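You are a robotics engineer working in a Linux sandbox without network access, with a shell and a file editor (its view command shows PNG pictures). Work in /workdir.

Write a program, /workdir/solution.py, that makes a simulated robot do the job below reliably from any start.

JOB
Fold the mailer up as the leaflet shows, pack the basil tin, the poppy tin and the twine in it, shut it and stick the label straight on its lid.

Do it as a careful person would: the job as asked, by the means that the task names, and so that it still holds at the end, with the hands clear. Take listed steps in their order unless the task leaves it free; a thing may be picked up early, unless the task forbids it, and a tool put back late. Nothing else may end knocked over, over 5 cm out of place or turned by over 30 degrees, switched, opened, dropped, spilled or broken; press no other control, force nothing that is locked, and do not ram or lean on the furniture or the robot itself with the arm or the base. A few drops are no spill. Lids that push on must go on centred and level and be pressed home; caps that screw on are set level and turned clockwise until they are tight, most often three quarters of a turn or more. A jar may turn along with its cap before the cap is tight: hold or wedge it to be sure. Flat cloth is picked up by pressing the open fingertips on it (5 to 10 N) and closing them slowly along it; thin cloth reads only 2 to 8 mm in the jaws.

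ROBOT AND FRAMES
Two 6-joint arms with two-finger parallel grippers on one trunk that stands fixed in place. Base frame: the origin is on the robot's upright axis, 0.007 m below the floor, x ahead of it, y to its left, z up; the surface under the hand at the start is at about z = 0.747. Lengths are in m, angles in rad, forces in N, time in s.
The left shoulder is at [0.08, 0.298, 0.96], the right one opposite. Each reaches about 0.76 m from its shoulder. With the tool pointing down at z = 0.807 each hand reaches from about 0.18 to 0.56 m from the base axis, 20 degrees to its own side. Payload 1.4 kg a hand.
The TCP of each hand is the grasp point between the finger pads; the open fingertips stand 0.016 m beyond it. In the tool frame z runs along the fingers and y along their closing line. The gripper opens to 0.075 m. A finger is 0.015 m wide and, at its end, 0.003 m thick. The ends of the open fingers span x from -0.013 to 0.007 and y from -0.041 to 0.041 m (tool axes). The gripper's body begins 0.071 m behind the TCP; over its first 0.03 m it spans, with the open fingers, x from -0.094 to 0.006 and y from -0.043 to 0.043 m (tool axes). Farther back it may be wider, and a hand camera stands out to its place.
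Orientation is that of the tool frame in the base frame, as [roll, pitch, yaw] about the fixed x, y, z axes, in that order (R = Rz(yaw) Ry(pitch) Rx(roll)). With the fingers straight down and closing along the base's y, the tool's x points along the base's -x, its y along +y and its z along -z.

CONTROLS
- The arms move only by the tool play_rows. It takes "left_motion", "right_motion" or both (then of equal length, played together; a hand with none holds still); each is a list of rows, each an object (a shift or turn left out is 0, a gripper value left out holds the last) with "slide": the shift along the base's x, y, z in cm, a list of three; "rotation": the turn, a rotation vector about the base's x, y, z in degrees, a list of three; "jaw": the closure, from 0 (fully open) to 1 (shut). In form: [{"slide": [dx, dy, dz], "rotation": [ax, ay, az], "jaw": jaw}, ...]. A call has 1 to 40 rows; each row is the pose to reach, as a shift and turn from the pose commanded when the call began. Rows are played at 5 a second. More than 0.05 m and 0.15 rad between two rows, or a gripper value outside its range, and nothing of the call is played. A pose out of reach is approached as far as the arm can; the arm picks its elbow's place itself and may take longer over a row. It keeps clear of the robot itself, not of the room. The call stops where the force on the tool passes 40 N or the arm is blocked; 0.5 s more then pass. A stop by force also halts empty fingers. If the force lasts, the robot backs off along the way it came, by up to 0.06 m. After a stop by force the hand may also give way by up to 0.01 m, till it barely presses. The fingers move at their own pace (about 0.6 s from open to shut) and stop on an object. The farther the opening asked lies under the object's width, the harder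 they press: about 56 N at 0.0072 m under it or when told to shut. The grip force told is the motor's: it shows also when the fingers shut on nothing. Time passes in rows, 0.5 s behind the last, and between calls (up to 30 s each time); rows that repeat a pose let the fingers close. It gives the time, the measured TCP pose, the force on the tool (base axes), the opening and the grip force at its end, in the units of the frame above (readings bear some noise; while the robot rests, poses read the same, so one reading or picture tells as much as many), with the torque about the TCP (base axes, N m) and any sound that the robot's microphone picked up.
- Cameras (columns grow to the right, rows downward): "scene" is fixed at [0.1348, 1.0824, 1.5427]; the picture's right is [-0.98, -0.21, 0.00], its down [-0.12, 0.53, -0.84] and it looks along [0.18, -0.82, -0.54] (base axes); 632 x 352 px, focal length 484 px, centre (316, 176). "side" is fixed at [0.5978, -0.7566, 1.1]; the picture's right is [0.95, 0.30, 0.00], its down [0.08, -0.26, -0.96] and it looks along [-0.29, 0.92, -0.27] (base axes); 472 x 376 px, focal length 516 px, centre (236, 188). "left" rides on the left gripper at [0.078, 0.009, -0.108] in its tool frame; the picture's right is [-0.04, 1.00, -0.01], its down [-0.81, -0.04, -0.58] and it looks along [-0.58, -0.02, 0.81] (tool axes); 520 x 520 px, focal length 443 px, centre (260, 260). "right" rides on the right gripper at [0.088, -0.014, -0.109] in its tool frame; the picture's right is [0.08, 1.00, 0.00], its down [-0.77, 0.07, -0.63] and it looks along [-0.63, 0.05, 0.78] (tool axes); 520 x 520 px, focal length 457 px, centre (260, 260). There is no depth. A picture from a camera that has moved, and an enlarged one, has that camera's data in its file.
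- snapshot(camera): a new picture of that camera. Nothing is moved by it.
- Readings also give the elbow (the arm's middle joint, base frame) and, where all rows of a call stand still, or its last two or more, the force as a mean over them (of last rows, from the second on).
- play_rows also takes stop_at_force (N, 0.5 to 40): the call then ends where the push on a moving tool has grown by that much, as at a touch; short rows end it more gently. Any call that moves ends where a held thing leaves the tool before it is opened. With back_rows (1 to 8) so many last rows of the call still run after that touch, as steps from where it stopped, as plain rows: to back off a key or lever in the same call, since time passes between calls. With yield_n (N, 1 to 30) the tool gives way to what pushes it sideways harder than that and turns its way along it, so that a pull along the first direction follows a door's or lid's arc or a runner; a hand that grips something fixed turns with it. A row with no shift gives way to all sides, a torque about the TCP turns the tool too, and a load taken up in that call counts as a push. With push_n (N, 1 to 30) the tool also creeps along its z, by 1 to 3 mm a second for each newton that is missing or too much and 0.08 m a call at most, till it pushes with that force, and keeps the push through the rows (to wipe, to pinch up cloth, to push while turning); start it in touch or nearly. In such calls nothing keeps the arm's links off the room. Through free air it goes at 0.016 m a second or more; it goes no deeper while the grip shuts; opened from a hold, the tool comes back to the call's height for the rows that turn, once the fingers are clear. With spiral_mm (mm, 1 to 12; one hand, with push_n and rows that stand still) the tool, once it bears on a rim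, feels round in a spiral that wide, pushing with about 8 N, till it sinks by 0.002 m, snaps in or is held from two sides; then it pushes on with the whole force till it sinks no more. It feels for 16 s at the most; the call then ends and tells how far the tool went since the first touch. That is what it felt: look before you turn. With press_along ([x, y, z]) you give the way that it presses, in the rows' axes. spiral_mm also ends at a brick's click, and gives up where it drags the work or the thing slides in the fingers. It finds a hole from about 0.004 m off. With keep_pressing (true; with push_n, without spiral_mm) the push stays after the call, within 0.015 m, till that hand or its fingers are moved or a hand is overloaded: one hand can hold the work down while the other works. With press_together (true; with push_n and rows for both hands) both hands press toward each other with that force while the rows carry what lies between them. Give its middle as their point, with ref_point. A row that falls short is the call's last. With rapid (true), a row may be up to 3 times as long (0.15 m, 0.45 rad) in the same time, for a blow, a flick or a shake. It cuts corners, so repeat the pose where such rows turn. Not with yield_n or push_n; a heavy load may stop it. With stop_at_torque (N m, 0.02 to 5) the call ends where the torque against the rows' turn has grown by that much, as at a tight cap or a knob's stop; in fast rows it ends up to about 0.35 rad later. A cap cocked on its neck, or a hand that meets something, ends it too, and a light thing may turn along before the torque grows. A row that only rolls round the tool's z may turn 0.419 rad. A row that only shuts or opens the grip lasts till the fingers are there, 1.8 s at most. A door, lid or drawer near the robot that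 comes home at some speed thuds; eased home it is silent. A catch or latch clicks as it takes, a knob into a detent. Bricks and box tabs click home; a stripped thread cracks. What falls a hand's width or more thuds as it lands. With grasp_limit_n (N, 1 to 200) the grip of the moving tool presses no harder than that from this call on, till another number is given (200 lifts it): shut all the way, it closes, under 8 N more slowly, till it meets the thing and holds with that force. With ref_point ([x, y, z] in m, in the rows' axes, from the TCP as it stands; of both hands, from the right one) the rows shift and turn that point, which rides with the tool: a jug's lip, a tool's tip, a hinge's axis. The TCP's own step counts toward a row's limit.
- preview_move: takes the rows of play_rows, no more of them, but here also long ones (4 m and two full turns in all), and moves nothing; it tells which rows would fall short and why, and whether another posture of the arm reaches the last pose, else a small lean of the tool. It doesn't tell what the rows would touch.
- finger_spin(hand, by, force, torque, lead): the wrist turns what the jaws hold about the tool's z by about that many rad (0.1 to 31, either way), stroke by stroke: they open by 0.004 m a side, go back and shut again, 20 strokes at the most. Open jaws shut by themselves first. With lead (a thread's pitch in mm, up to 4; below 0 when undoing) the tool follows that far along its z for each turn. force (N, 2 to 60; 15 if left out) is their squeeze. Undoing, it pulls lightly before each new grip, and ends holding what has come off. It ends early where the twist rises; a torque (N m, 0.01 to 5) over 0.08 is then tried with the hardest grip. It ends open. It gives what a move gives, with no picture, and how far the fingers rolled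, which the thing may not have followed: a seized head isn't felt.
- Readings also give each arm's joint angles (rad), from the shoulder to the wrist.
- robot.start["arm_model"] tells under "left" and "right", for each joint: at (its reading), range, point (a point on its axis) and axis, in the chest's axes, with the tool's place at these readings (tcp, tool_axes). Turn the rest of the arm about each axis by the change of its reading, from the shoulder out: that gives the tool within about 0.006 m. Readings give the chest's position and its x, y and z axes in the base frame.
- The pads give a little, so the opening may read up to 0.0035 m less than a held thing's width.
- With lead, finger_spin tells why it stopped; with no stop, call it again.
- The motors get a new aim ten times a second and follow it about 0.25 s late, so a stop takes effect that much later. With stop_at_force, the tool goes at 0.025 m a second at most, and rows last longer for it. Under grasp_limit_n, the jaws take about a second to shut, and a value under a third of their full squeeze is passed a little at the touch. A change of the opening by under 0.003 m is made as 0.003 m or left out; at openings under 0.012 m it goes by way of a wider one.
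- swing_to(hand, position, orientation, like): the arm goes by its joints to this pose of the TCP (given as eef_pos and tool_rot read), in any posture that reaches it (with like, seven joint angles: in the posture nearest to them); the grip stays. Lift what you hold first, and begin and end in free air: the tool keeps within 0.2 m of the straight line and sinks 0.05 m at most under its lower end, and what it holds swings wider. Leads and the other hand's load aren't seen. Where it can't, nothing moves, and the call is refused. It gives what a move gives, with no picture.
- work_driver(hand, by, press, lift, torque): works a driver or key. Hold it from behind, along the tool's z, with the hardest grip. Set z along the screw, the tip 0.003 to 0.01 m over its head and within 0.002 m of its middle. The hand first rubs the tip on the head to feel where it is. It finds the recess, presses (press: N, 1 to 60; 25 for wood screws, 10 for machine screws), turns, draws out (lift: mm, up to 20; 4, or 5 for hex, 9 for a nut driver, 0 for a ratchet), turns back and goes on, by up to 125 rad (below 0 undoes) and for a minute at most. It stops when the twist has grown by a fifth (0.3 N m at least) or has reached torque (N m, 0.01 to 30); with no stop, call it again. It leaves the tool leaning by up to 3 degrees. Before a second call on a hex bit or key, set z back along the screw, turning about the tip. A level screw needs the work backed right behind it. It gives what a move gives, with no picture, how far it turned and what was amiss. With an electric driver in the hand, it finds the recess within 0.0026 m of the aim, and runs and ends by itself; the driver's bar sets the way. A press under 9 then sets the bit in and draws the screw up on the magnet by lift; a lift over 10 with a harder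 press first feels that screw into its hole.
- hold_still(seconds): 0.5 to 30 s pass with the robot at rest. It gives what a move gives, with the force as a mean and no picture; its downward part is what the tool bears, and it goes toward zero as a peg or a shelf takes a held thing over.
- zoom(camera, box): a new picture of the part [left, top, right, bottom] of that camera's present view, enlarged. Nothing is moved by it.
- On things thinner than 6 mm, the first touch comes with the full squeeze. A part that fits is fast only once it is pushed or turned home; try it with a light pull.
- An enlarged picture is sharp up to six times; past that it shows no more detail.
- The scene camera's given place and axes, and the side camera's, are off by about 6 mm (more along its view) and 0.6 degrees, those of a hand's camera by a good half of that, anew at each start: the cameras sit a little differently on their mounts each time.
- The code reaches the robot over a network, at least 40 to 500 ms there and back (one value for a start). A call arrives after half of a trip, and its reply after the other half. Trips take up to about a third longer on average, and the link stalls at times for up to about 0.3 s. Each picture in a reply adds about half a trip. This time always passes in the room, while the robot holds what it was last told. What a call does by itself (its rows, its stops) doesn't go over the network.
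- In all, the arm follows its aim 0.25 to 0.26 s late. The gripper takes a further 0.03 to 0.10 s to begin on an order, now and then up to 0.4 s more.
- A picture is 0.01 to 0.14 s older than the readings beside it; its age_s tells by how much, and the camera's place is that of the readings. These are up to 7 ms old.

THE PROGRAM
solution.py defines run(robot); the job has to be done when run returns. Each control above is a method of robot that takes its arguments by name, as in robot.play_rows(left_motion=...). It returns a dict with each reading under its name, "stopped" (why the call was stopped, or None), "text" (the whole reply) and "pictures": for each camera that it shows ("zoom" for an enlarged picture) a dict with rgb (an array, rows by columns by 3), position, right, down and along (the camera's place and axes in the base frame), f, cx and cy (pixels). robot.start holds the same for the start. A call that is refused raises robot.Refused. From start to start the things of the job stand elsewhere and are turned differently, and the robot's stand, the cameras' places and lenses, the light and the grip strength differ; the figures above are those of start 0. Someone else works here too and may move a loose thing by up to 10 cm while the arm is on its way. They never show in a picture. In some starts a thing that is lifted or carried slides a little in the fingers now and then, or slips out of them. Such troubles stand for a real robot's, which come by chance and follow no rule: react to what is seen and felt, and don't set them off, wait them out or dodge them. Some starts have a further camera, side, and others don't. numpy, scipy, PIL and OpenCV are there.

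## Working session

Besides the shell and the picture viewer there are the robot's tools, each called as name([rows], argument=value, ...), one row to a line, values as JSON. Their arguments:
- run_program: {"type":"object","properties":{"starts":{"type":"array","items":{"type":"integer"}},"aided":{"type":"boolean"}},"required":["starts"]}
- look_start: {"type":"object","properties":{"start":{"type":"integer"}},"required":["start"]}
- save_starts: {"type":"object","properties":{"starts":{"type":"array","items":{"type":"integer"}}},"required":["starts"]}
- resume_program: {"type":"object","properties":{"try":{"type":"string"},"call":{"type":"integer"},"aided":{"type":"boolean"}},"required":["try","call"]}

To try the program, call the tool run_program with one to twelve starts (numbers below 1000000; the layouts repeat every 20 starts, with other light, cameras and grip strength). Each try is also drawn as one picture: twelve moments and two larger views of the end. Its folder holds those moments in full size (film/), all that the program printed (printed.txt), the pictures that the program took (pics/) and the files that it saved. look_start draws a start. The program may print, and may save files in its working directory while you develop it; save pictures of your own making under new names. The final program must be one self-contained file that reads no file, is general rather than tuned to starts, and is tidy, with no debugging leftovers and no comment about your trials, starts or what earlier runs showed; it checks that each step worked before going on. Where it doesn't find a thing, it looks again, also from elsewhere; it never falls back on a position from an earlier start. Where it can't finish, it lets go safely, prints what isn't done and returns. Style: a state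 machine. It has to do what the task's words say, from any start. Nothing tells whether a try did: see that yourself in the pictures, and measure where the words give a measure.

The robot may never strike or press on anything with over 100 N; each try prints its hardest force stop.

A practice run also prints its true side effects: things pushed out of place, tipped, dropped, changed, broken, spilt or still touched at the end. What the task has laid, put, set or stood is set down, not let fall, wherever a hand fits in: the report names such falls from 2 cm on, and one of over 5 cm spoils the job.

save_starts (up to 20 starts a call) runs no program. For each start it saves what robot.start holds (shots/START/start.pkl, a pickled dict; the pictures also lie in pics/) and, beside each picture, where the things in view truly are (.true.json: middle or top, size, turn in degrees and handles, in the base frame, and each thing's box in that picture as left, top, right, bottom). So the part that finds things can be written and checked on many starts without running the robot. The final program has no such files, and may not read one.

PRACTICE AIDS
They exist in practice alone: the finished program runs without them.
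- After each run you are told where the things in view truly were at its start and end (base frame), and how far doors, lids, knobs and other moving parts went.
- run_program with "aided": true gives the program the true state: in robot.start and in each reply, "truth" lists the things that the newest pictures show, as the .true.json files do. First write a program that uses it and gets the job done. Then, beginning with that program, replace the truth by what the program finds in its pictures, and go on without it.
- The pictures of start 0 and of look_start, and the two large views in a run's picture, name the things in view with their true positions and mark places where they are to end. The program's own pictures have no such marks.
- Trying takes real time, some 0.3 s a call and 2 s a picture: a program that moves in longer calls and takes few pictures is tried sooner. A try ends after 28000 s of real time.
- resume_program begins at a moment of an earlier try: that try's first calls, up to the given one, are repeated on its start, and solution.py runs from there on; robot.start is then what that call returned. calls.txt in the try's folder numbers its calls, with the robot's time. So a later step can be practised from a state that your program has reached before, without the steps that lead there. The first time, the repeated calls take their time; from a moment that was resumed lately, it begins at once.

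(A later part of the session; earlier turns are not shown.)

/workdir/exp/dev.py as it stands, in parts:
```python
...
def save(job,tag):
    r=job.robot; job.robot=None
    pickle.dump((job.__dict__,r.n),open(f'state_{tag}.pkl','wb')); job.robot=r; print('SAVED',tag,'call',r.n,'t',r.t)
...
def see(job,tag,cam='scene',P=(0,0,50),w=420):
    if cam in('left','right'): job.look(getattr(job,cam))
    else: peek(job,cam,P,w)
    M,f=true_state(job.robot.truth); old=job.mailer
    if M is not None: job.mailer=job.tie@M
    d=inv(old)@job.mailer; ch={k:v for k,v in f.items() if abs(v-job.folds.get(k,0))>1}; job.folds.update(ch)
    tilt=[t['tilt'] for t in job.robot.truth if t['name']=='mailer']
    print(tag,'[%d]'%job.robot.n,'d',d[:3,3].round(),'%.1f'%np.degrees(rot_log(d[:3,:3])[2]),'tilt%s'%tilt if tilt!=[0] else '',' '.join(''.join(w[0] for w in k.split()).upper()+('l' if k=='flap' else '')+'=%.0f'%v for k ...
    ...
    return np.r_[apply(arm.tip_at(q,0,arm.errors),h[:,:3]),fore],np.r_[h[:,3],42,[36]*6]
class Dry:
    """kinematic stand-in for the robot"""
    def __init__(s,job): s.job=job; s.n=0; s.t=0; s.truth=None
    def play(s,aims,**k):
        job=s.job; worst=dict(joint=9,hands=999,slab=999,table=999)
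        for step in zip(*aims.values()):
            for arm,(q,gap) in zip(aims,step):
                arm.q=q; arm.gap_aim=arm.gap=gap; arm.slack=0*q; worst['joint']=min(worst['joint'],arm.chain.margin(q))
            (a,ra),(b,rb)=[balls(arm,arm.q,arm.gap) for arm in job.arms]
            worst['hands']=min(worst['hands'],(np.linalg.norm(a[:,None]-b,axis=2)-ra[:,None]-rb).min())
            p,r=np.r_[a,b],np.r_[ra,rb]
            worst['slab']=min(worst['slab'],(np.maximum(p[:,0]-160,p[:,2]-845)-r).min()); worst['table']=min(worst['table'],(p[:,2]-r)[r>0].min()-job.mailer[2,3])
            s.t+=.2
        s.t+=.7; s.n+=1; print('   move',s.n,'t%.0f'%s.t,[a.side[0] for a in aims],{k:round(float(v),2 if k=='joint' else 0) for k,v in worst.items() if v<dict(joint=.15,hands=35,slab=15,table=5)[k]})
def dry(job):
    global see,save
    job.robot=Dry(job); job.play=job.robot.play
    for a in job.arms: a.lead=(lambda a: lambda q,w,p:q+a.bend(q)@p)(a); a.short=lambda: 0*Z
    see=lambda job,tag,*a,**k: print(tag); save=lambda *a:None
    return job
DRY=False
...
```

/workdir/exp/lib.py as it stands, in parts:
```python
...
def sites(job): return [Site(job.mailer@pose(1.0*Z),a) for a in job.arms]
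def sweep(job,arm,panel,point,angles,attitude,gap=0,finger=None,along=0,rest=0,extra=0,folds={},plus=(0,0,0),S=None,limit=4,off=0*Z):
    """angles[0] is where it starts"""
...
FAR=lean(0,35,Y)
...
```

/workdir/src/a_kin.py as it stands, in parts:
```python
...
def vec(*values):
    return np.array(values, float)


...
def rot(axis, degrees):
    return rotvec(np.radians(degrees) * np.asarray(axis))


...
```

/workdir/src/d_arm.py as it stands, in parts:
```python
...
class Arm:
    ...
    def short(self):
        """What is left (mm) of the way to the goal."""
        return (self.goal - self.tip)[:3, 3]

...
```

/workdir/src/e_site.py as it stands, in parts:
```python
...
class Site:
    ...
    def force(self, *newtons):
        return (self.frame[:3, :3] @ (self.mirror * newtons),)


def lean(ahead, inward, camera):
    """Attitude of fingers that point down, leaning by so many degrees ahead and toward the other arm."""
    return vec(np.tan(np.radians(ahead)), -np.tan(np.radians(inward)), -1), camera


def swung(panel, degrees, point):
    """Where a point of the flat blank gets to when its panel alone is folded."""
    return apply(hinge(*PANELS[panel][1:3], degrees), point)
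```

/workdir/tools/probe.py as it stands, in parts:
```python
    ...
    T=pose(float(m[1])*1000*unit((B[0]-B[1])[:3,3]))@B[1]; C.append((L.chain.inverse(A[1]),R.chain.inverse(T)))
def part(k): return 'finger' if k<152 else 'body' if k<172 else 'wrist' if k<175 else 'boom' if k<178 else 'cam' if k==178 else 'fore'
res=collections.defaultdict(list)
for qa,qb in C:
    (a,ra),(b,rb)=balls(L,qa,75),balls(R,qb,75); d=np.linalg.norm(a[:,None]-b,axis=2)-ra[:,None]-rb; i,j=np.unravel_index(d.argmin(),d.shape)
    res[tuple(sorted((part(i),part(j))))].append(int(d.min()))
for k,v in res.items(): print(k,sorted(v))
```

View /workdir/v/a.png

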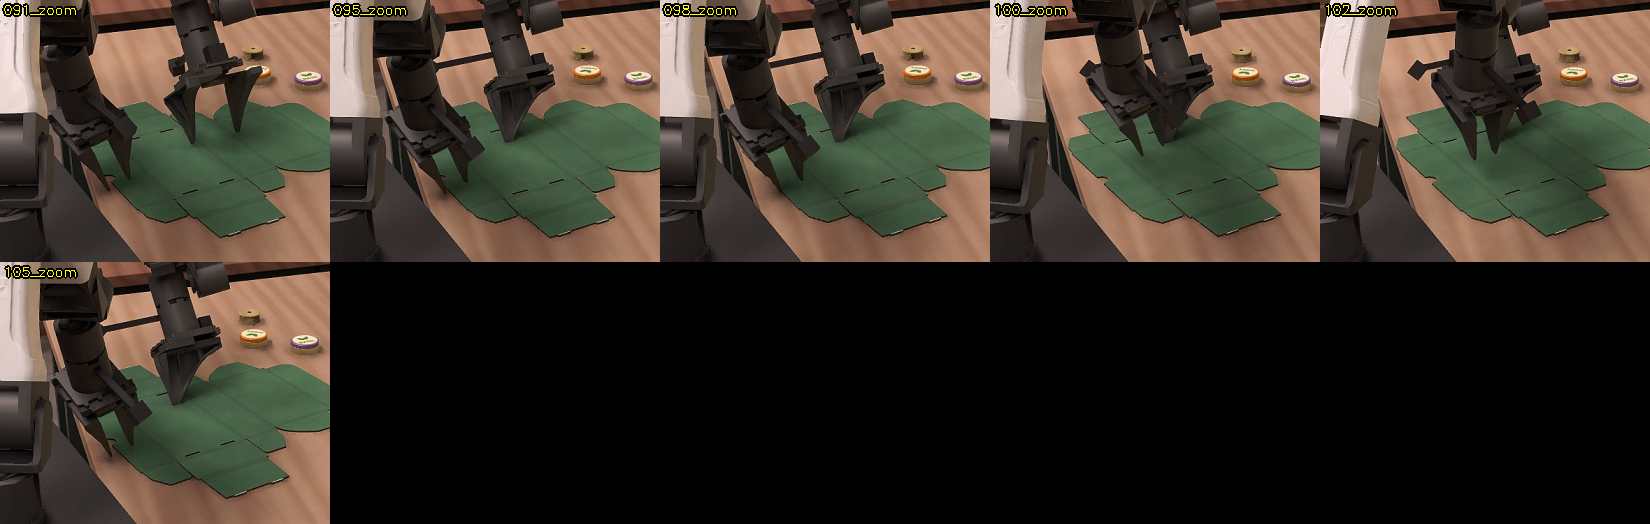

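```bash
cd /workdir && cat > exp/e12.py <<'E'
STATE='/workdir/runs/030_start11/state_landed.pkl'
def steps(job):
    R,L=job.arms; r,l=sites(job); mv=job.move; y=35; hold=lean(0,35,-X)
    mv({L:[0*Z]+[l((-115,y,20),lean(10,0,Y),40,-X)]*2,R:[0*Z,r((80,50,30),FAR,75),r((30,20,20),hold)]},200)
    mv({R:[r((30,20,3),hold),-24*Z]},30)
    for push in (3,5,7):
      for gap,t,inw in ((75,6,0),(50,10,0),(40,15,0),(40,22,0),(50,10,10),(50,10,20)):
        off=0*Z; pry=lambda p: l(p+off,lean(t,inw,Y),gap,-X); rel=lambda: -job.mailer[:3,:3].T@L.short()
        mv({L:[pry((-114,y,15))+(0*Z,)]},100); mv({L:[pry((-113,y,0)),-2*Z]},30); o0=rel(); off=off+rel()*Z
        mv({L:[pry((-108.7,y,0))+l.force(push,0,-2)]},20); o1=rel(); off=off+rel()*X
        mv({L:[l.force(push,0,0),pry((-108,y,8))+l.force(push,0,0.5)]},20); o2=rel()
        print(push,gap,t,inw,o0,o1,o2,'SLIP' if o2[0]>6 else '')
        mv({L:[0*Z,pry((-116,y,15))]},60)
      see(job,'','side'); r,l=sites(job)
E
./dry e12 | grep  'move.*{.*[sl]s*.:' | grep -v "{'table"
```

```text
   move 1 t4 ['r', 'l'] {'hands': 14.0}
   move 2 t9 ['l'] {'hands': 9.0, 'table': -17.0}
   move 35 t59 ['r'] {'hands': 33.0, 'table': -17.0}
   move 36 t60 ['r'] {'hands': 33.0, 'table': -17.0}
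   move 40 t66 ['r'] {'hands': 34.0, 'table': -17.0}
   move 41 t68 ['r'] {'hands': 34.0, 'table': -17.0}
   move 46 t76 ['r'] {'hands': 35.0, 'table': -17.0}
   move 65 t106 ['r'] {'hands': 30.0, 'table': -17.0}
   move 66 t108 ['r'] {'hands': 30.0, 'table': -17.0}
   move 70 t115 ['r'] {'hands': 31.0, 'table': -17.0}
   move 71 t117 ['r'] {'hands': 31.0, 'table': -17.0}
   move 75 t123 ['r'] {'hands': 32.0, 'table': -17.0}
   move 76 t125 ['r'] {'hands': 32.0, 'table': -17.0}
   move 80 t131 ['r'] {'hands': 34.0, 'table': -17.0}
   move 81 t133 ['r'] {'hands': 34.0, 'table': -17.0}
```

resume_program(try="030_start11", call=69, aided=true)

```text
start 11: the program ran to its end; ended at 327 s after 95 calls; force stops 0; side effects: post mailer is still touched; picture: runs/033_start11/film.png
truly, at the start (base frame, m): mailer middle [0.361, -0.058, 0.743], turned -74.0 degrees; basil tin middle [0.692, 0.145, 0.751], turned -6.0 degrees; mailer inside top [0.365, -0.057, 0.744], turned -74.0 degrees; poppy tin middle [0.63, 0.215, 0.751], turned 133.0 degrees; twine middle [0.678, 0.315, 0.751], turned 63.0 degrees; label middle [0.569, -0.436, 0.816], turned -69.0 degrees; mailer right outer wall middle [0.398, -0.184, 0.743], turned to -0.0 degrees (shut 90.0, open 0.0); mailer right front ear middle [0.319, -0.2, 0.743], turned to -0.0 degrees (shut 90.0, open 0.0); mailer right wall top middle [0.406, -0.214, 0.743], turned to 0.0 degrees (shut 90.0, open 0.0); mailer right inner wall middle [0.415, -0.243, 0.743], turned to 0.0 degrees (shut 90.0, open 0.0); mailer front wall middle [0.283, -0.081, 0.743], turned to -0.0 degrees (shut 90.0, open 0.0); mailer right back ear middle [0.472, -0.154, 0.743], turned to 0.0 degrees (shut 90.0,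 open 0.0); mailer back wall middle [0.439, -0.035, 0.743], turned to -0.0 degrees (shut 90.0, open 0.0); mailer right lid wing middle [0.548, -0.12, 0.743], turned to 0.0 degrees (shut 90.0, open 0.0); mailer lid middle [0.516, -0.013, 0.743], turned to -0.0 degrees (shut 90.0, open 0.0); mailer left front ear middle [0.249, 0.037, 0.743], turned to -0.0 degrees (shut 90.0, open 0.0)
truly, at the end (base frame, m): mailer middle [0.377, 0.005, 0.743], turned -89.0 degrees; basil tin middle [0.692, 0.145, 0.751], turned -6.0 degrees; mailer inside top [0.381, 0.005, 0.744], turned -89.0 degrees; poppy tin middle [0.63, 0.215, 0.751], turned 133.0 degrees; twine middle [0.678, 0.315, 0.751], turned 63.0 degrees; label middle [0.569, -0.436, 0.816], turned -69.0 degrees; mailer front wall middle [0.295, 0.003, 0.743], turned to 1.1 degrees (shut 90.0, open 0.0); mailer back wall middle [0.458, 0.007, 0.743], turned to 0.0 degrees (shut 90.0, open 0.0); mailer right front ear middle [0.299, -0.12, 0.743], turned to 0.0 degrees (shut 90.0, open 0.0); mailer left outer wall middle [0.374, 0.136, 0.743], turned to 0.0 degrees (shut 90.0, open 0.0); mailer left back ear middle [0.454, 0.13, 0.743], turned to 0.0 degrees (shut 90.0, open 0.0); mailer right outer wall middle [0.379, -0.126, 0.743], turned to 0.0 degrees (shut 90.0, open 0.0); mailer left wall top middle [0.373, 0.167, 0.743], turned to -0.0 degrees (shut 90.0, open 0.0); mailer lid middle [0.538, 0.008, 0.743], turned to -0.0 degrees (shut 90.0, open 0.0); mailer left front ear middle [0.294, 0.127, 0.743], turned to 0.0 degrees (shut 90.0, open 0.0); mailer right wall top middle [0.38, -0.157, 0.743], turned to -0.1 degrees (shut 90.0, open 0.0)
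truly, parts that move: mailer right outer wall turns from 90 (shut) to 0 (open) degrees: -0 at the start, -0 to -0 on the way, 0 at the end; mailer right front ear turns from 90 (shut) to 0 (open) degrees: -0 at the start, -0 to -0 on the way, 0 at the end; mailer right wall top turns from 90 (shut) to 0 (open) degrees: 0 at the start, -0.1 to 0 on the way, -0.1 at the end; mailer right inner wall turns from 90 (shut) to 0 (open) degrees: 0 at the start, 0 to 0 on the way, 0 at the end; mailer front wall turns from 90 (shut) to 0 (open) degrees: -0 at the start, -0 to 5.5 on the way, 1.1 at the end; mailer right back ear turns from 90 (shut) to 0 (open) degrees: 0 at the start, 0 to 0 on the way, 0 at the end; mailer back wall turns from 90 (shut) to 0 (open) degrees: -0 at the start, -0 to -0 on the way, 0 at the end; mailer right lid wing turns from 90 (shut) to 0 (open) degrees: 0 at the start, 0 to 0 on the way, 0 at the end
3 75 6 0 [-1.9 -0.1  0.2] [-0.6 -0.3 -0.2] [-0.3 -0.4 -4.3] 
3 50 10 0 [-1.6 -1.4  1. ] [-0.4 -1.7  0.1] [-0.3 -1.7 -4. ] 
3 40 15 0 [-2.1 -1.5  1.5] [-0.2 -2.7  0. ] [ 3.  -2.3 -0.3] 
3 40 22 0 [-0.9 -1.7  2. ] [-0.9 -2.7 -0. ] [5.6 3.4 3.8] 
3 50 10 10 [-1.3 -1.3  2. ] [-4.8 -1.7 -0.5] [7.2 2.1 3.1] SLIP
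3 50 10 20 [-1.7 -2.3  2.8] [-1.4 -2.2 -0. ] [6.6 3.6 4. ] SLIP
 [102] d [ 0. -0. -0.] 0.0   | l[21 24 -2]F[ 0 -1 26] r[-91 -36  22]F[ 2  1 -1]
5 75 6 0 [-2.1 -0.4  0.4] [ 0.2 -0.8  0.3] [ 0.  -1.4 -4. ] 
5 50 10 0 [-1.5 -2.2  1.2] [ 0.5 -2.4  0.2] [-0.  -2.5 -4.4] 
5 40 15 0 [-4.5 -1.4  1.4] [-0.2 -2.4  0.5] [-0.4 -2.5 -4.1] 
5 40 22 0 [-1.5 -1.4  2.1] [-0.8 -2.   0.1] [-0.4 -2.2 -4. ] 
5 50 10 10 [-2.2 -2.9  1.9] [-0.  -2.   0.2] [-0.6 -2.  -3.8] 
5 50 10 20 [-2.1 -2.   3.1] [-0.3 -1.   1.3] [10.1  2.4  4.3] SLIP
 [133] d [ 0. -0.  0.] 0.0   | l[21 24 -2]F[ 1 -1 27] r[-88 -39  24]F[ 2  2 -2]
7 75 6 0 [-1.1 -2.3  0.6] [ 0.9 -1.9  0.4] [-0.3 -1.9 -4.3] 
7 50 10 0 [-1.9 -1.9  1.2] [ 1.  -2.4 -0. ] [-0.1 -2.5 -3.9] 
7 40 15 0 [-2.  -0.8  1.7] [ 0.8 -1.3 -0.1] [-0.1 -1.4 -3.6] 
7 40 22 0 [-2.3 -1.2  2.3] [ 0.4 -2.  -0.2] [-0.4 -2.  -3.6] 
7 50 10 10 [-3.  -2.1  1.9] [ 0.6 -1.1  0.4] [-0.2 -1.  -2.9] 
7 50 10 20 [-1.1 -2.9  3.1] [ 0.  -1.9  0.2] [-0.3 -1.5 -3.7] 
 [164] d [ 0.  0. -0.] 0.1  F=1 | l[22 24 -2]F[ 1 -1 28] r[-90 -34  25]F[ 3  2 -2]
```

```bash
cd /workdir && cat > exp/e11.py <<'E'
STATE='/workdir/runs/030_start11/state_landed.pkl'
def steps(job):
    R,L=job.arms; r,l=sites(job); mv=job.move; S=lambda t: see(job,t,'side',(-20,0,50),380)
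    y=35; off=0*Z; pry=lambda p,t=7: l(p+off,lean(t,0,Y),65,-X); hold=lean(0,35,-X); rel=lambda: -job.mailer[:3,:3].T@L.short()
    mv({L:[0*Z,pry((-115,y,20)),pry((-115,y,20))],R:[0*Z,r((80,50,30),FAR,75),r((30,45,20),hold)]},200)
    mv({L:[pry((-113,y,0)),-2*Z],R:[r((30,45,3),hold),-24*Z]},30); off=rel()*Z
    mv({L:[pry((-108.7,y,0))+l.force(6.5,0,-2),l.force(6.5,0,0)]},20); off=off+rel(); S('push'); print(off)
    sweep(job,L,'front',(-108.7,y,0),(0,10,22,36),lambda a:lean(7-0.5*a,0,Y),65,-X,along=6.5,extra=1.5,S=S,off=off*(1,-1,1))
    mv({L:[pry(swung('front',25,(-110,y,0)),0)+(0*Z,),pry((-118,y,15))]},40); S('off')
    if job.folds.get('front',0)<6 and not DRY: return
    att=lean(15,15,Y)
    mv({L:[l((-116,y,6),att,30,-X)]},60)
    depth=12; P=lambda a:(-108.7+depth*np.sin(np.radians(min(90,a+15))),y,-1.5-depth*np.cos(np.radians(min(90,a+15))))
    sweep(job,L,'front',P,(10,18,40,70,100,125,140,155),att,30,-X,rest=15,along=lambda a:np.interp(a,(30,70,130,160),(5,2.5,1.5,0)),S=S)
    sweep(job,L,'front',P,(150,70),att,30,-X,rest=85); r,l=sites(job)
    mv({L:[l((-80,y,80),att,30,-X)]},80); S('free'); save(job,'front')
E
./dry e11 | grep  'move.*{.*:' | grep -v "{'table"
```

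```text
   move 1 t4 ['r', 'l'] {'hands': 33.0}
   move 2 t9 ['r', 'l'] {'hands': 33.0, 'table': -13.0}
```

resume_program(try="030_start11", call=69, aided=true)

```text
start 11: the program ran to its end; ended at 171 s after 12 calls; force stops 0; side effects: post mailer is still touched; picture: runs/034_start11/film.png
truly, at the start (base frame, m): mailer middle [0.361, -0.058, 0.743], turned -74.0 degrees; basil tin middle [0.692, 0.145, 0.751], turned -6.0 degrees; mailer inside top [0.365, -0.057, 0.744], turned -74.0 degrees; poppy tin middle [0.63, 0.215, 0.751], turned 133.0 degrees; twine middle [0.678, 0.315, 0.751], turned 63.0 degrees; label middle [0.569, -0.436, 0.816], turned -69.0 degrees; mailer right outer wall middle [0.398, -0.184, 0.743], turned to -0.0 degrees (shut 90.0, open 0.0); mailer right front ear middle [0.319, -0.2, 0.743], turned to -0.0 degrees (shut 90.0, open 0.0); mailer right wall top middle [0.406, -0.214, 0.743], turned to 0.0 degrees (shut 90.0, open 0.0); mailer right inner wall middle [0.415, -0.243, 0.743], turned to 0.0 degrees (shut 90.0, open 0.0); mailer front wall middle [0.283, -0.081, 0.743], turned to -0.0 degrees (shut 90.0, open 0.0); mailer right back ear middle [0.472, -0.154, 0.743], turned to 0.0 degrees (shut 90.0, open 0.0); mailer back wall middle [0.439, -0.035, 0.743], turned to -0.0 degrees (shut 90.0, open 0.0); mailer right lid wing middle [0.548, -0.12, 0.743], turned to 0.0 degrees (shut 90.0, open 0.0); mailer lid middle [0.516, -0.013, 0.743], turned to -0.0 degrees (shut 90.0, open 0.0); mailer left front ear middle [0.249, 0.037, 0.743], turned to -0.0 degrees (shut 90.0, open 0.0)
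truly, at the end (base frame, m): mailer middle [0.379, 0.006, 0.743], turned -88.0 degrees; basil tin middle [0.692, 0.145, 0.751], turned -6.0 degrees; mailer inside top [0.383, 0.006, 0.744], turned -88.0 degrees; poppy tin middle [0.63, 0.215, 0.751], turned 133.0 degrees; twine middle [0.678, 0.315, 0.751], turned 63.0 degrees; label middle [0.569, -0.436, 0.816], turned -69.0 degrees; mailer front wall middle [0.298, 0.003, 0.743], turned to 0.5 degrees (shut 90.0, open 0.0); mailer back wall middle [0.461, 0.009, 0.743], turned to 0.0 degrees (shut 90.0, open 0.0); mailer left outer wall middle [0.374, 0.137, 0.743], turned to 0.1 degrees (shut 90.0, open 0.0); mailer left back ear middle [0.455, 0.132, 0.743], turned to 0.1 degrees (shut 90.0, open 0.0); mailer right front ear middle [0.303, -0.121, 0.743], turned to 0.0 degrees (shut 90.0, open 0.0); mailer left wall top middle [0.373, 0.167, 0.743], turned to -0.0 degrees (shut 90.0, open 0.0); mailer left front ear middle [0.294, 0.126, 0.743], turned to 0.0 degrees (shut 90.0, open 0.0); mailer right outer wall middle [0.384, -0.125, 0.743], turned to 0.1 degrees (shut 90.0, open 0.0); mailer left inner wall middle [0.372, 0.198, 0.743], turned to 0.0 degrees (shut 90.0, open 0.0); mailer lid middle [0.54, 0.011, 0.743], turned to -0.0 degrees (shut 90.0, open 0.0)
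truly, parts that move: mailer right outer wall turns from 90 (shut) to 0 (open) degrees: -0 at the start, -0 to 0.1 on the way, 0.1 at the end; mailer right front ear turns from 90 (shut) to 0 (open) degrees: -0 at the start, -0 to -0 on the way, 0 at the end; mailer right wall top turns from 90 (shut) to 0 (open) degrees: 0 at the start, 0 to 0 on the way, -0 at the end; mailer right inner wall turns from 90 (shut) to 0 (open) degrees: 0 at the start, 0 to 0 on the way, 0 at the end; mailer front wall turns from 90 (shut) to 0 (open) degrees: -0 at the start, -0 to 0.5 on the way, 0.5 at the end; mailer right back ear turns from 90 (shut) to 0 (open) degrees: 0 at the start, 0 to 0 on the way, 0 at the end; mailer back wall turns from 90 (shut) to 0 (open) degrees: -0 at the start, -0 to -0 on the way, 0 at the end; mailer right lid wing turns from 90 (shut) to 0 (open) degrees: 0 at the start, 0 to 0 on the way, 0 at the end
push [73] d [0. 0. 0.] 0.0   | l[22 49 -2]F[-1 -1 26] r[-76 -34   6]F[-8 -3  0]
[0.9 1.2 0.6]
front 10 f2.2-4.0 [75] d [ 3.  1. -0.] 1.1   | l[22 50 -2]F[-1  0 27] r[-51 -28  19]F[-1 -3  2]
front 22 f0.1-4.8 [77] d [ 0.  0. -0.] 0.0   | l[22 49 -2]F[ 0 -1 27] r[-28 -24  23]F[-3 -2  1]
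front 36 f0.5-4.3 [79] d [-0.  0.  0.] -0.0   | l[22 50 -2]F[ 1 -1 25] r[-37 -26  30]F[-7 -5  4]
off [81] d [0. 0. 0.] 0.0   | l[22 50 -2]F[ 0  0 28] r[-93 -38  19]F[ 3  4 -1]
```

```bash
cd /workdir && ./last 5 330
```

```text
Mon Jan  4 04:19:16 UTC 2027
runs/034_start11
```

View /workdir/v/a.png

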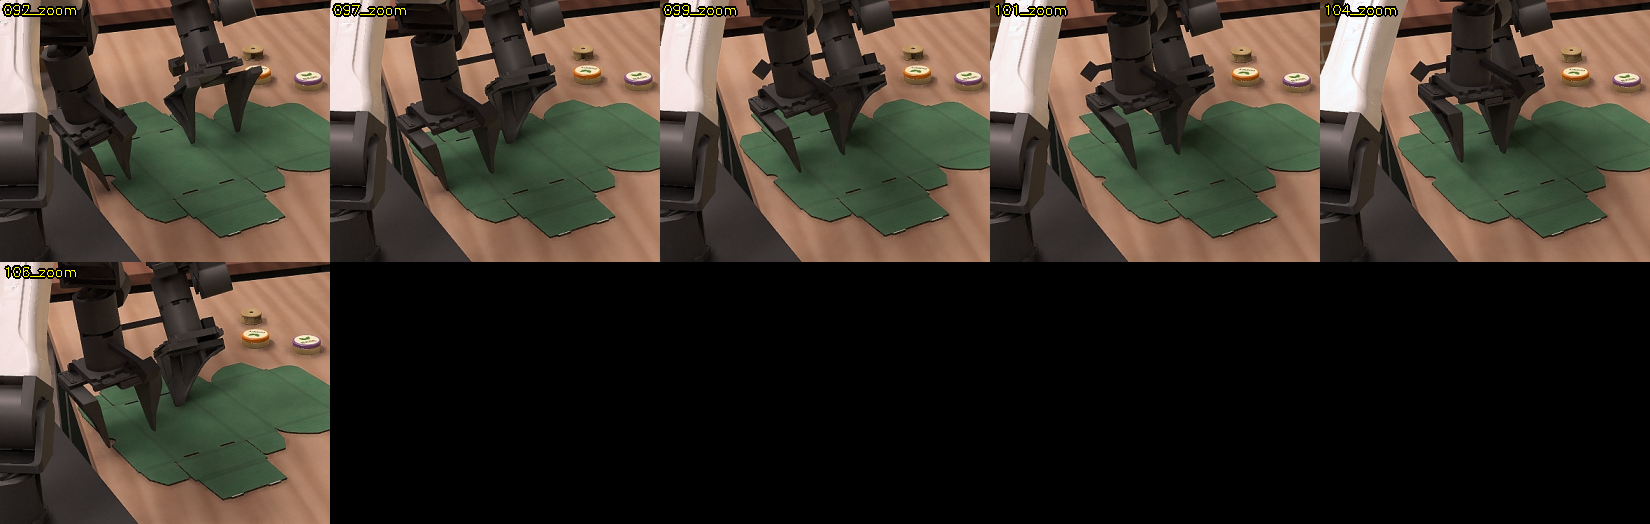

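```bash
cd /workdir && cat > exp/e12.py <<'E'
STATE='/workdir/runs/030_start11/state_landed.pkl'
def steps(job):
    R,L=job.arms; r,l=sites(job); mv=job.move; y=35; hold=lean(0,35,-X)
    S=lambda t: see(job,t,'side',(-100,-y,15),70)
    mv({L:[0*Z]+[l((-115,y,20),lean(10,0,Y),40,-X)]*2,R:[0*Z,r((80,50,30),FAR,75),r((30,25,20),hold)]},200)
    mv({R:[r((30,25,3),hold),-24*Z]},30)
    for push,co in ((6.5,0.5),(6.5,0)):
        off=0*Z; pry=lambda p,t=7: l(p+off,lean(t,0,Y),65,-X); rel=lambda: -job.mailer[:3,:3].T@L.short()
        mv({L:[pry((-114,y,15))+(0*Z,)]},100); mv({L:[pry((-113,y,0)),-2*Z]},30); off=off+rel()*Z
        mv({L:[pry((-108.7,y,0))+l.force(push,0,-2)],R:[r.force(-3,0,-24)]},20); off=off+rel()*X
        mv({L:[l.force(push,0,0)]},20)
        for a in (3,6,9,13,17,22,28,35,42):
            mv({L:[pry(swung('front',a,(-108.7,y,0)),7-co*a)+l.force(*rot(Y,a)@(push,0,0.5+a/25))]},20); S(a); print('      ',rel())
            if rel()[0]>10: break
        mv({L:[0*Z,pry((-118,y,15))],R:[-24*Z]*2},60); S('off'); r,l=sites(job)
        if job.folds.get('front',0)>4: break
E
./dry e12 >/dev/null
```

```text
(no output)
```

resume_program(try="030_start11", call=69, aided=true)

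```text
start 11: the program ran to its end; ended at 204 s after 42 calls; force stops 0; side effects: post mailer is still touched; picture: runs/035_start11/film.png
truly, at the start (base frame, m): mailer middle [0.361, -0.058, 0.743], turned -74.0 degrees; basil tin middle [0.692, 0.145, 0.751], turned -6.0 degrees; mailer inside top [0.365, -0.057, 0.744], turned -74.0 degrees; poppy tin middle [0.63, 0.215, 0.751], turned 133.0 degrees; twine middle [0.678, 0.315, 0.751], turned 63.0 degrees; label middle [0.569, -0.436, 0.816], turned -69.0 degrees; mailer right outer wall middle [0.398, -0.184, 0.743], turned to -0.0 degrees (shut 90.0, open 0.0); mailer right front ear middle [0.319, -0.2, 0.743], turned to -0.0 degrees (shut 90.0, open 0.0); mailer right wall top middle [0.406, -0.214, 0.743], turned to 0.0 degrees (shut 90.0, open 0.0); mailer right inner wall middle [0.415, -0.243, 0.743], turned to 0.0 degrees (shut 90.0, open 0.0); mailer front wall middle [0.283, -0.081, 0.743], turned to -0.0 degrees (shut 90.0, open 0.0); mailer right back ear middle [0.472, -0.154, 0.743], turned to 0.0 degrees (shut 90.0, open 0.0); mailer back wall middle [0.439, -0.035, 0.743], turned to -0.0 degrees (shut 90.0, open 0.0); mailer right lid wing middle [0.548, -0.12, 0.743], turned to 0.0 degrees (shut 90.0, open 0.0); mailer lid middle [0.516, -0.013, 0.743], turned to -0.0 degrees (shut 90.0, open 0.0); mailer left front ear middle [0.249, 0.037, 0.743], turned to -0.0 degrees (shut 90.0, open 0.0)
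truly, at the end (base frame, m): mailer middle [0.377, 0.005, 0.743], turned -89.0 degrees; basil tin middle [0.692, 0.145, 0.751], turned -6.0 degrees; mailer inside top [0.381, 0.005, 0.744], turned -89.0 degrees; poppy tin middle [0.63, 0.215, 0.751], turned 133.0 degrees; twine middle [0.678, 0.315, 0.751], turned 63.0 degrees; label middle [0.569, -0.436, 0.816], turned -69.0 degrees; mailer front wall middle [0.295, 0.003, 0.743], turned to 0.1 degrees (shut 90.0, open 0.0); mailer back wall middle [0.458, 0.007, 0.743], turned to 0.0 degrees (shut 90.0, open 0.0); mailer right front ear middle [0.299, -0.12, 0.743], turned to 0.0 degrees (shut 90.0, open 0.0); mailer left outer wall middle [0.374, 0.136, 0.743], turned to 0.0 degrees (shut 90.0, open 0.0); mailer left back ear middle [0.454, 0.13, 0.743], turned to 0.0 degrees (shut 90.0, open 0.0); mailer left wall top middle [0.373, 0.167, 0.743], turned to -0.0 degrees (shut 90.0, open 0.0); mailer right outer wall middle [0.379, -0.126, 0.743], turned to 0.0 degrees (shut 90.0, open 0.0); mailer lid middle [0.538, 0.008, 0.743], turned to -0.0 degrees (shut 90.0, open 0.0); mailer left front ear middle [0.294, 0.127, 0.743], turned to 0.0 degrees (shut 90.0, open 0.0); mailer left lid wing middle [0.537, 0.12, 0.743], turned to 0.0 degrees (shut 90.0, open 0.0)
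truly, parts that move: mailer right outer wall turns from 90 (shut) to 0 (open) degrees: -0 at the start, -0 to -0 on the way, 0 at the end; mailer right front ear turns from 90 (shut) to 0 (open) degrees: -0 at the start, -0 to -0 on the way, 0 at the end; mailer right wall top turns from 90 (shut) to 0 (open) degrees: 0 at the start, -0.1 to 0 on the way, -0.1 at the end; mailer right inner wall turns from 90 (shut) to 0 (open) degrees: 0 at the start, 0 to 0 on the way, 0 at the end; mailer front wall turns from 90 (shut) to 0 (open) degrees: -0 at the start, -0 to 10.6 on the way, 0.1 at the end; mailer right back ear turns from 90 (shut) to 0 (open) degrees: 0 at the start, 0 to 0 on the way, 0 at the end; mailer back wall turns from 90 (shut) to 0 (open) degrees: -0 at the start, -0 to -0 on the way, 0 at the end; mailer right lid wing turns from 90 (shut) to 0 (open) degrees: 0 at the start, 0 to 0 on the way, 0 at the end
3 [77] d [ 0.  0. -0.] 0.0  F=2 | l[20 28 -3]F[ 3  1 25] r[-76 -34   7]F[-10  -4   1]
       [ 0.1  1.2 -0.8]
6 [79] d [-0.  0. -0.] -0.0  F=5 | l[20 28 -3]F[ 3  0 26] r[-75 -34   9]F[-9 -4 -1]
       [ 0.   1.1 -0.9]
9 [81] d [ 0. -0.  0.] 0.0  F=6 | l[20 28 -3]F[ 3  1 26] r[-75 -34   9]F[-9 -3 -1]
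       [ 0.1  1.1 -2.3]
13 [83] d [-0. -0. -0.] 0.0  F=8 | l[20 28 -3]F[ 4  0 27] r[-75 -34  10]F[-9 -3 -1]
       [-0.3  1.1 -3.8]
17 [85] d [ 0. -0.  0.] 0.0  F=10 | l[20 28 -3]F[ 4  0 26] r[-74 -34  11]F[-10  -3  -2]
       [-0.9  1.3 -5.8]
22 [87] d [-0.  0. -0.] -0.0  F=-0 | l[20 28 -3]F[ 2  1 26] r[-67 -32  13]F[-5 -2  0]
       [ 4.4  2.5 -6.4]
28 [89] d [0. 0. 0.] 0.0   | l[19 28 -3]F[ 5 -1 25] r[-32 -23  26]F[-5 -3  1]
       [37.5 11.8  2.9]
off [91] d [ 0.  0. -0.] -0.0   | l[22 29 -2]F[-2  0 26] r[-91 -40  19]F[ 1  2 -1]
3 [97] d [ 0. -0. -0.] 0.0   | l[19 29 -4]F[ 3  1 26] r[-76 -36   6]F[-8  1 -2]
       [-0.1 -1.6 -2.4]
6 [99] d [-0.  0.  0.] -0.0  F=2 | l[19 29 -4]F[ 3  0 26] r[-75 -36   8]F[-8  1 -4]
       [-0.1 -1.3 -3.6]
9 [101] d [-0.  0.  0.] -0.0  F=4 | l[19 29 -4]F[ 4  0 26] r[-75 -37   9]F[-7  0 -4]
       [-0.5 -1.7 -5. ]
13 [103] d [-0.  0. -0.] -0.0  F=6 | l[19 29 -4]F[ 4  1 26] r[-75 -37  11]F[-6  0 -5]
       [-1.1 -1.6 -6.7]
17 [105] d [-0.  0. -0.] -0.0  F=8 | l[19 29 -4]F[ 4  0 26] r[-75 -36  13]F[-8 -1 -5]
       [-1.7 -1.6 -8.2]
22 [107] d [ 0. -0.  0.] 0.1  F=11 | l[19 29 -4]F[ 4  0 26] r[-74 -37  16]F[-8  1 -5]
       [ -2.6  -2.  -10.2]
28 [109] d [ 0.  0. -0.] 0.0  F=0 | l[19 29 -4]F[ 3  2 27] r[-52 -34  30]F[ 0  0 -2]
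       [17.   0.7 -1.4]
off [111] d [ 0. -0. -0.] -0.0   | l[22 29 -2]F[ 0  0 28] r[-83 -35  26]F[ 1  3 -1]
```

```bash
cd /workdir && ./last 6 270
```

```text
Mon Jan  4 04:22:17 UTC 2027
runs/035_start11
```

View /workdir/v/a.png

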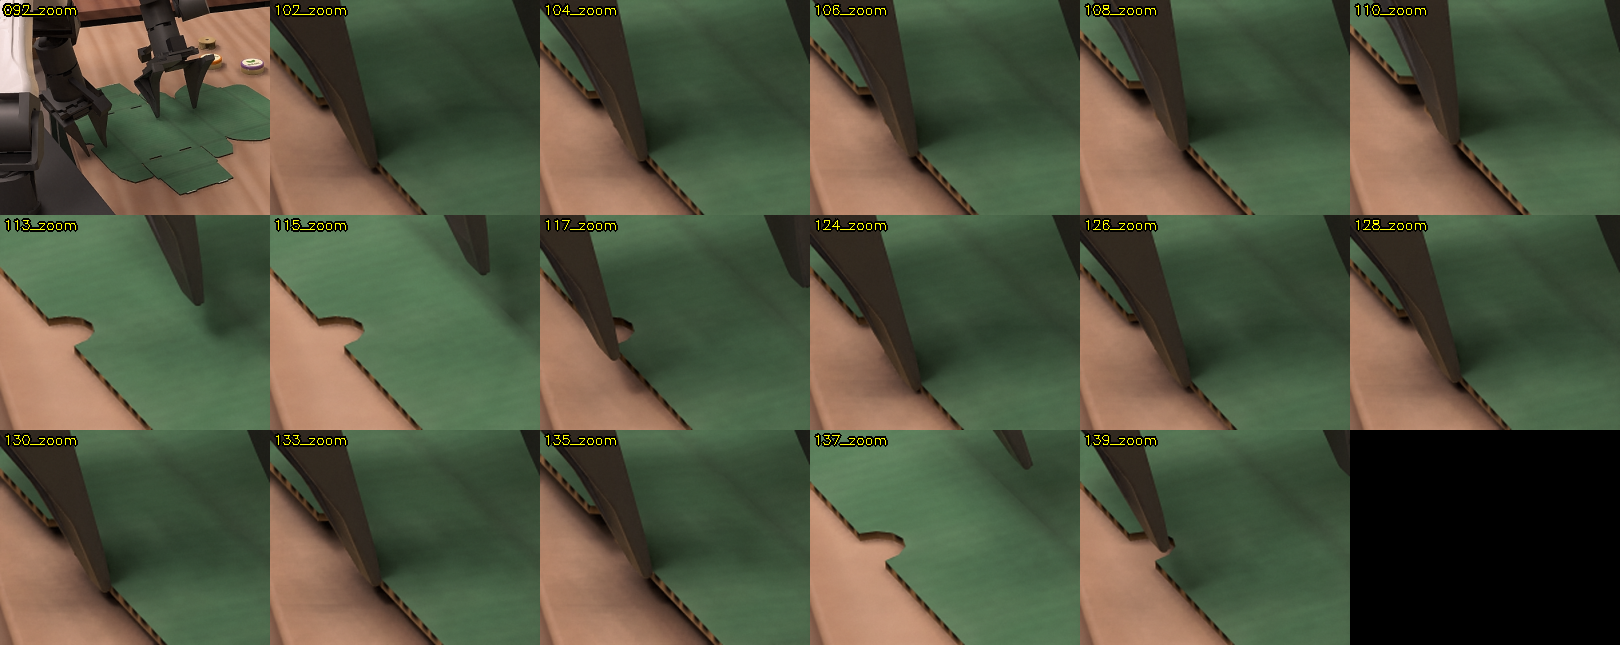

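```bash
cd /workdir && cat > exp/e12.py <<'E'
STATE='/workdir/runs/030_start11/state_landed.pkl'
def steps(job):
    R,L=job.arms; r,l=sites(job); mv=job.move; y=28; hold=lean(0,35,vec(-1,1,0))
    S=lambda t: see(job,t,'side',(-70,-y,35),200)
    mv({L:[0*Z]+[l((-115,y,20),lean(10,0,Y),40,-X)]*2,R:[0*Z,r((80,50,30),FAR,75),r((42,5,20),hold)]},200)
    mv({R:[r((42,5,3),hold),-24*Z]},30)
    for push,A in ((16,(5,10)),(10,(7,14,21,28,35,42))):
        off=0*Z; pry=lambda p,t=10: l(p+off,lean(t,0,Y),40,-X); rel=lambda: -job.mailer[:3,:3].T@L.short()
        mv({L:[pry((-114,y,15))+(0*Z,)]},100); mv({L:[pry((-113,y,0)),-2*Z]},30); off=off+rel()*Z
        mv({L:[pry((-108.7,y,0))+l.force(push,0,-2)],R:[r.force(-0.7*push,0,-24)]},40); off=off+rel()*X
        mv({L:[l.force(push,0,0)]},20)
        for a in A:
            mv({L:[pry(swung('front',a,(-108.7,y,0)),10-0.5*a)+l.force(*rot(Y,a)@(push,0,min(4,a/3)))]},20); S(a); print('      ',rel())
            if rel()[0]>10: break
        mv({L:[0*Z,pry((-118,y,15))],R:[-24*Z]*2},60); S('off'); r,l=sites(job)
        if job.folds.get('front',0)>4: break
    save(job,'pried')
E
./dry e12 | grep  'move.*{.*:' | grep -v "{'table"
```

```text
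   move 5 t13 ['r', 'l'] {'hands': -4.0, 'table': -27.0}
   move 6 t14 ['r'] {'hands': -7.0, 'table': -27.0}
   move 7 t15 ['r'] {'hands': -13.0, 'table': -27.0}
   move 8 t16 ['r'] {'hands': -17.0, 'table': -27.0}
   move 9 t18 ['r', 'l'] {'hands': -2.0, 'table': -24.0}
   move 12 t23 ['r', 'l'] {'hands': 7.0, 'table': -20.0}
   move 13 t24 ['r'] {'hands': 6.0, 'table': -20.0}
   move 14 t25 ['r'] {'hands': 1.0, 'table': -20.0}
   move 15 t26 ['r'] {'hands': -2.0, 'table': -20.0}
   move 16 t28 ['r'] {'hands': -6.0, 'table': -20.0}
   move 17 t29 ['r'] {'hands': -10.0, 'table': -20.0}
   move 18 t30 ['r'] {'hands': -12.0, 'table': -20.0}
   move 19 t31 ['r'] {'hands': -13.0, 'table': -20.0}
   move 20 t33 ['r', 'l'] {'hands': -10.0, 'table': -16.0}
```

```bash
cd /workdir && python3 - <<'E'
s=open('exp/dev.py').read()
s=s.replace("""            worst['hands']=min(worst['hands'],(np.linalg.norm(a[:,None]-b,axis=2)-ra[:,None]-rb).min())
""","""            d=np.linalg.norm(a[:,None]-b,axis=2)-ra[:,None]-rb
            if d.min()<worst['hands']: worst['hands']=d.min(); pair='-'.join(part(k) for k in np.unravel_index(d.argmin(),d.shape))
""")
s=s.replace("""s.t+=.7; s.n+=1; print('   move',s.n,'t%.0f'%s.t,[a.side[0] for a in aims],{k:round(float(v),2 if k=='joint' else 0) for k,v in worst.items() if v<dict(joint=.15,hands=35,slab=15,table=5)[k]})""",
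"""s.t+=.7; s.n+=1; w=' '.join(f"{k}={v:.{2 if k=='joint' else 0}f}"+(' '+pair if k=='hands' else '') for k,v in worst.items() if v<dict(joint=.15,hands=30,slab=15,table=-60 if any(a.push.any() for a in job.arms) else 8)[k])
        if w: print('   move',s.n,''.join(a.side[0] for a in aims),w)""")
s=s.replace("class Dry:","def part(k): return 'finger' if k<152 else 'body' if k<172 else 'wrist' if k<175 else 'boom' if k<178 else 'cam' if k==178 else 'fore'\nclass Dry:")
s=s.replace("see=lambda job,tag,*a,**k: print(tag)","see=lambda job,tag,*a,**k: print(str(tag)[:12],end=' | ')")
open('exp/dev.py','w').write(s)
E
for h in "lean(0,35,-X)" "lean(-10,30,-X)" "lean(-15,20,vec(-1,.5,0))" "lean(-20,30,Y)"; do echo $h; sed -i "s/hold=lean(.*$/hold=$h/; s/(42,5,/(42,20,/g; s/-0.7\*push/-0.4*push/; s/((16,/((14,/" exp/e12.py; ./dry e12 | grep -o 'hands.*\|joint=[-.0-9]*' | tr '\n' ' '; echo; done
```

```text
lean(0,35,-X)
hands=15 cam-finger table=6 hands=8 cam-finger hands=22 cam-finger hands=29 cam-finger hands=25 fore-finger hands=27 cam-finger hands=22 cam-finger hands=22 cam-finger hands=24 cam-finger hands=27 wrist-finger hands=24 wrist-finger hands=21 wrist-finger hands=28 wrist-finger 
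lean(-10,30,-X)
hands=21 cam-finger hands=30 cam-finger hands=8 cam-finger hands=8 cam-finger hands=11 cam-finger hands=14 cam-finger hands=17 cam-finger hands=30 cam-finger hands=15 cam-finger hands=15 cam-finger hands=17 cam-finger hands=20 cam-finger hands=22 cam-finger hands=23 cam-finger hands=25 cam-finger hands=24 wrist-finger 
lean(-15,20,vec(-1,.5,0))
hands=24 cam-finger hands=24 cam-finger hands=25 cam-finger hands=27 cam-finger hands=29 cam-finger hands=30 cam-finger hands=29 fore-wrist hands=23 fore-wrist hands=28 fore-wrist 
lean(-20,30,Y)
hands=4 body-finger hands=5 body-finger hands=7 body-finger hands=9 body-finger hands=9 body-finger hands=22 body-finger hands=20 body-finger hands=15 body-finger hands=12 body-finger hands=8 body-finger hands=5 body-finger hands=2 body-finger hands=-0 body-finger hands=11 body-finger 
```

```bash
cd /workdir && sed -i "s/hold=lean(.*$/hold=lean(0,35,-X)/" exp/e12.py; ./mk e12
```

```text
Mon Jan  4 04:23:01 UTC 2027
```

resume_program(try="030_start11", call=69, aided=true)

```text
start 11: the program ran to its end; ended at 194 s after 30 calls; force stops 0; side effects: post mailer is still touched; picture: runs/036_start11/film.png
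truly, at the start (base frame, m): mailer middle [0.361, -0.058, 0.743], turned -74.0 degrees; basil tin middle [0.692, 0.145, 0.751], turned -6.0 degrees; mailer inside top [0.365, -0.057, 0.744], turned -74.0 degrees; poppy tin middle [0.63, 0.215, 0.751], turned 133.0 degrees; twine middle [0.678, 0.315, 0.751], turned 63.0 degrees; label middle [0.569, -0.436, 0.816], turned -69.0 degrees; mailer right outer wall middle [0.398, -0.184, 0.743], turned to -0.0 degrees (shut 90.0, open 0.0); mailer right front ear middle [0.319, -0.2, 0.743], turned to -0.0 degrees (shut 90.0, open 0.0); mailer right wall top middle [0.406, -0.214, 0.743], turned to 0.0 degrees (shut 90.0, open 0.0); mailer right inner wall middle [0.415, -0.243, 0.743], turned to 0.0 degrees (shut 90.0, open 0.0); mailer front wall middle [0.283, -0.081, 0.743], turned to -0.0 degrees (shut 90.0, open 0.0); mailer right back ear middle [0.472, -0.154, 0.743], turned to 0.0 degrees (shut 90.0, open 0.0); mailer back wall middle [0.439, -0.035, 0.743], turned to -0.0 degrees (shut 90.0, open 0.0); mailer right lid wing middle [0.548, -0.12, 0.743], turned to 0.0 degrees (shut 90.0, open 0.0); mailer lid middle [0.516, -0.013, 0.743], turned to -0.0 degrees (shut 90.0, open 0.0); mailer left front ear middle [0.249, 0.037, 0.743], turned to -0.0 degrees (shut 90.0, open 0.0)
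truly, at the end (base frame, m): mailer middle [0.385, 0.005, 0.743], turned -85.0 degrees; basil tin middle [0.692, 0.145, 0.751], turned -6.0 degrees; mailer inside top [0.389, 0.005, 0.744], turned -85.0 degrees; poppy tin middle [0.63, 0.215, 0.751], turned 133.0 degrees; twine middle [0.678, 0.315, 0.751], turned 63.0 degrees; label middle [0.569, -0.436, 0.816], turned -69.0 degrees; mailer front wall middle [0.305, -0.001, 0.749], turned to 12.5 degrees (shut 90.0, open 0.0); mailer back wall middle [0.466, 0.012, 0.743], turned to 0.2 degrees (shut 90.0, open 0.0); mailer left back ear middle [0.455, 0.135, 0.743], turned to 0.1 degrees (shut 90.0, open 0.0); mailer right front ear middle [0.316, -0.125, 0.749], turned to 0.0 degrees (shut 90.0, open 0.0); mailer left outer wall middle [0.374, 0.136, 0.743], turned to 0.1 degrees (shut 90.0, open 0.0); mailer lid middle [0.546, 0.018, 0.743], turned to -0.0 degrees (shut 90.0, open 0.0); mailer left wall top middle [0.372, 0.166, 0.743], turned to -0.0 degrees (shut 90.0, open 0.0); mailer right outer wall middle [0.395, -0.126, 0.743], turned to 0.2 degrees (shut 90.0, open 0.0); mailer left lid wing middle [0.538, 0.13, 0.743], turned to 0.0 degrees (shut 90.0, open 0.0); mailer left front ear middle [0.296, 0.122, 0.749], turned to 0.0 degrees (shut 90.0, open 0.0)
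truly, parts that move: mailer right outer wall turns from 90 (shut) to 0 (open) degrees: -0 at the start, -0 to 0.2 on the way, 0.2 at the end; mailer right front ear turns from 90 (shut) to 0 (open) degrees: -0 at the start, -0 to -0 on the way, 0 at the end; mailer right wall top turns from 90 (shut) to 0 (open) degrees: 0 at the start, 0 to 0 on the way, 0 at the end; mailer right inner wall turns from 90 (shut) to 0 (open) degrees: 0 at the start, 0 to 0 on the way, 0 at the end; mailer front wall turns from 90 (shut) to 0 (open) degrees: -0 at the start, -0 to 33.6 on the way, 12.5 at the end; mailer right back ear turns from 90 (shut) to 0 (open) degrees: 0 at the start, 0 to 0 on the way, 0 at the end; mailer back wall turns from 90 (shut) to 0 (open) degrees: -0 at the start, -0 to 1.2 on the way, 0.2 at the end; mailer right lid wing turns from 90 (shut) to 0 (open) degrees: 0 at the start, 0 to 0 on the way, 0 at the end
5 [77] d [ 8.  0. -0.] 3.1  F=5 | l[28 25 -6]F[ 7  2 24] r[-87 -27  11]F[-15  -4   0]
       [ 8.5 -3.7  1.3]
10 [79] d [-0.  0.  0.] -0.0  F=10 | l[28 25 -6]F[ 6  2 25] r[-85 -27  14]F[-16  -4  -1]
       [ 8.9 -3.5  1.3]
off [81] d [ 0. -0.  0.] 0.0  F=-0 | l[36 24 -1]F[-3  2 28] r[-108  -23   20]F[ 2  3 -1]
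7 [87] d [ 0. -0. -0.] 0.1  F=6 | l[29 24 -3]F[ 7  1 27] r[-87 -27  11]F[-13  -3   0]
       [ 0.3  0.7 -0.2]
14 [89] d [ 0. -0.  1.] 0.1 tilt[1] F=12 | l[29 24 -4]F[ 7  1 28] r[-86 -27  15]F[-14  -4  -2]
       [ 0.6  0.7 -0.8]
21 [91] d [-0.  0.  0.] -0.0 tilt[1] F=14 B=1 | l[29 24 -4]F[ 6  1 27] r[-84 -27  17]F[-14  -3  -1]
       [-0.5  0.4 -3.8]
28 [93] d [ 1. -0. -0.] 0.2 tilt[1] F=17 | l[29 24 -4]F[ 7  0 26] r[-84 -27  19]F[-14  -4   0]
       [-1.8  0.2 -7.2]
35 [95] d [ 0. -0.  0.] 0.2 tilt[1] F=22 | l[29 24 -4]F[ 8  1 24] r[-82 -27  21]F[-15  -3  -1]
       [-2.9 -0.1 -9.2]
42 [97] d [-0. -0. -1.] -0.0  F=34 | l[29 24 -3]F[ 6  0 26] r[-77 -27  27]F[-15  -4   2]
       [-2.7 -0.3 -8.2]
off [99] d [ 0. -0.  0.] 0.1  F=12 | l[36 23 -1]F[-3  3 26] r[-105  -30   19]F[ 2  2 -1]
SAVED pried call 99 t 193.5
```

```bash
cd /workdir && ./last 6 270
```

```text
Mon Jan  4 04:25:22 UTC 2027
runs/036_start11
```

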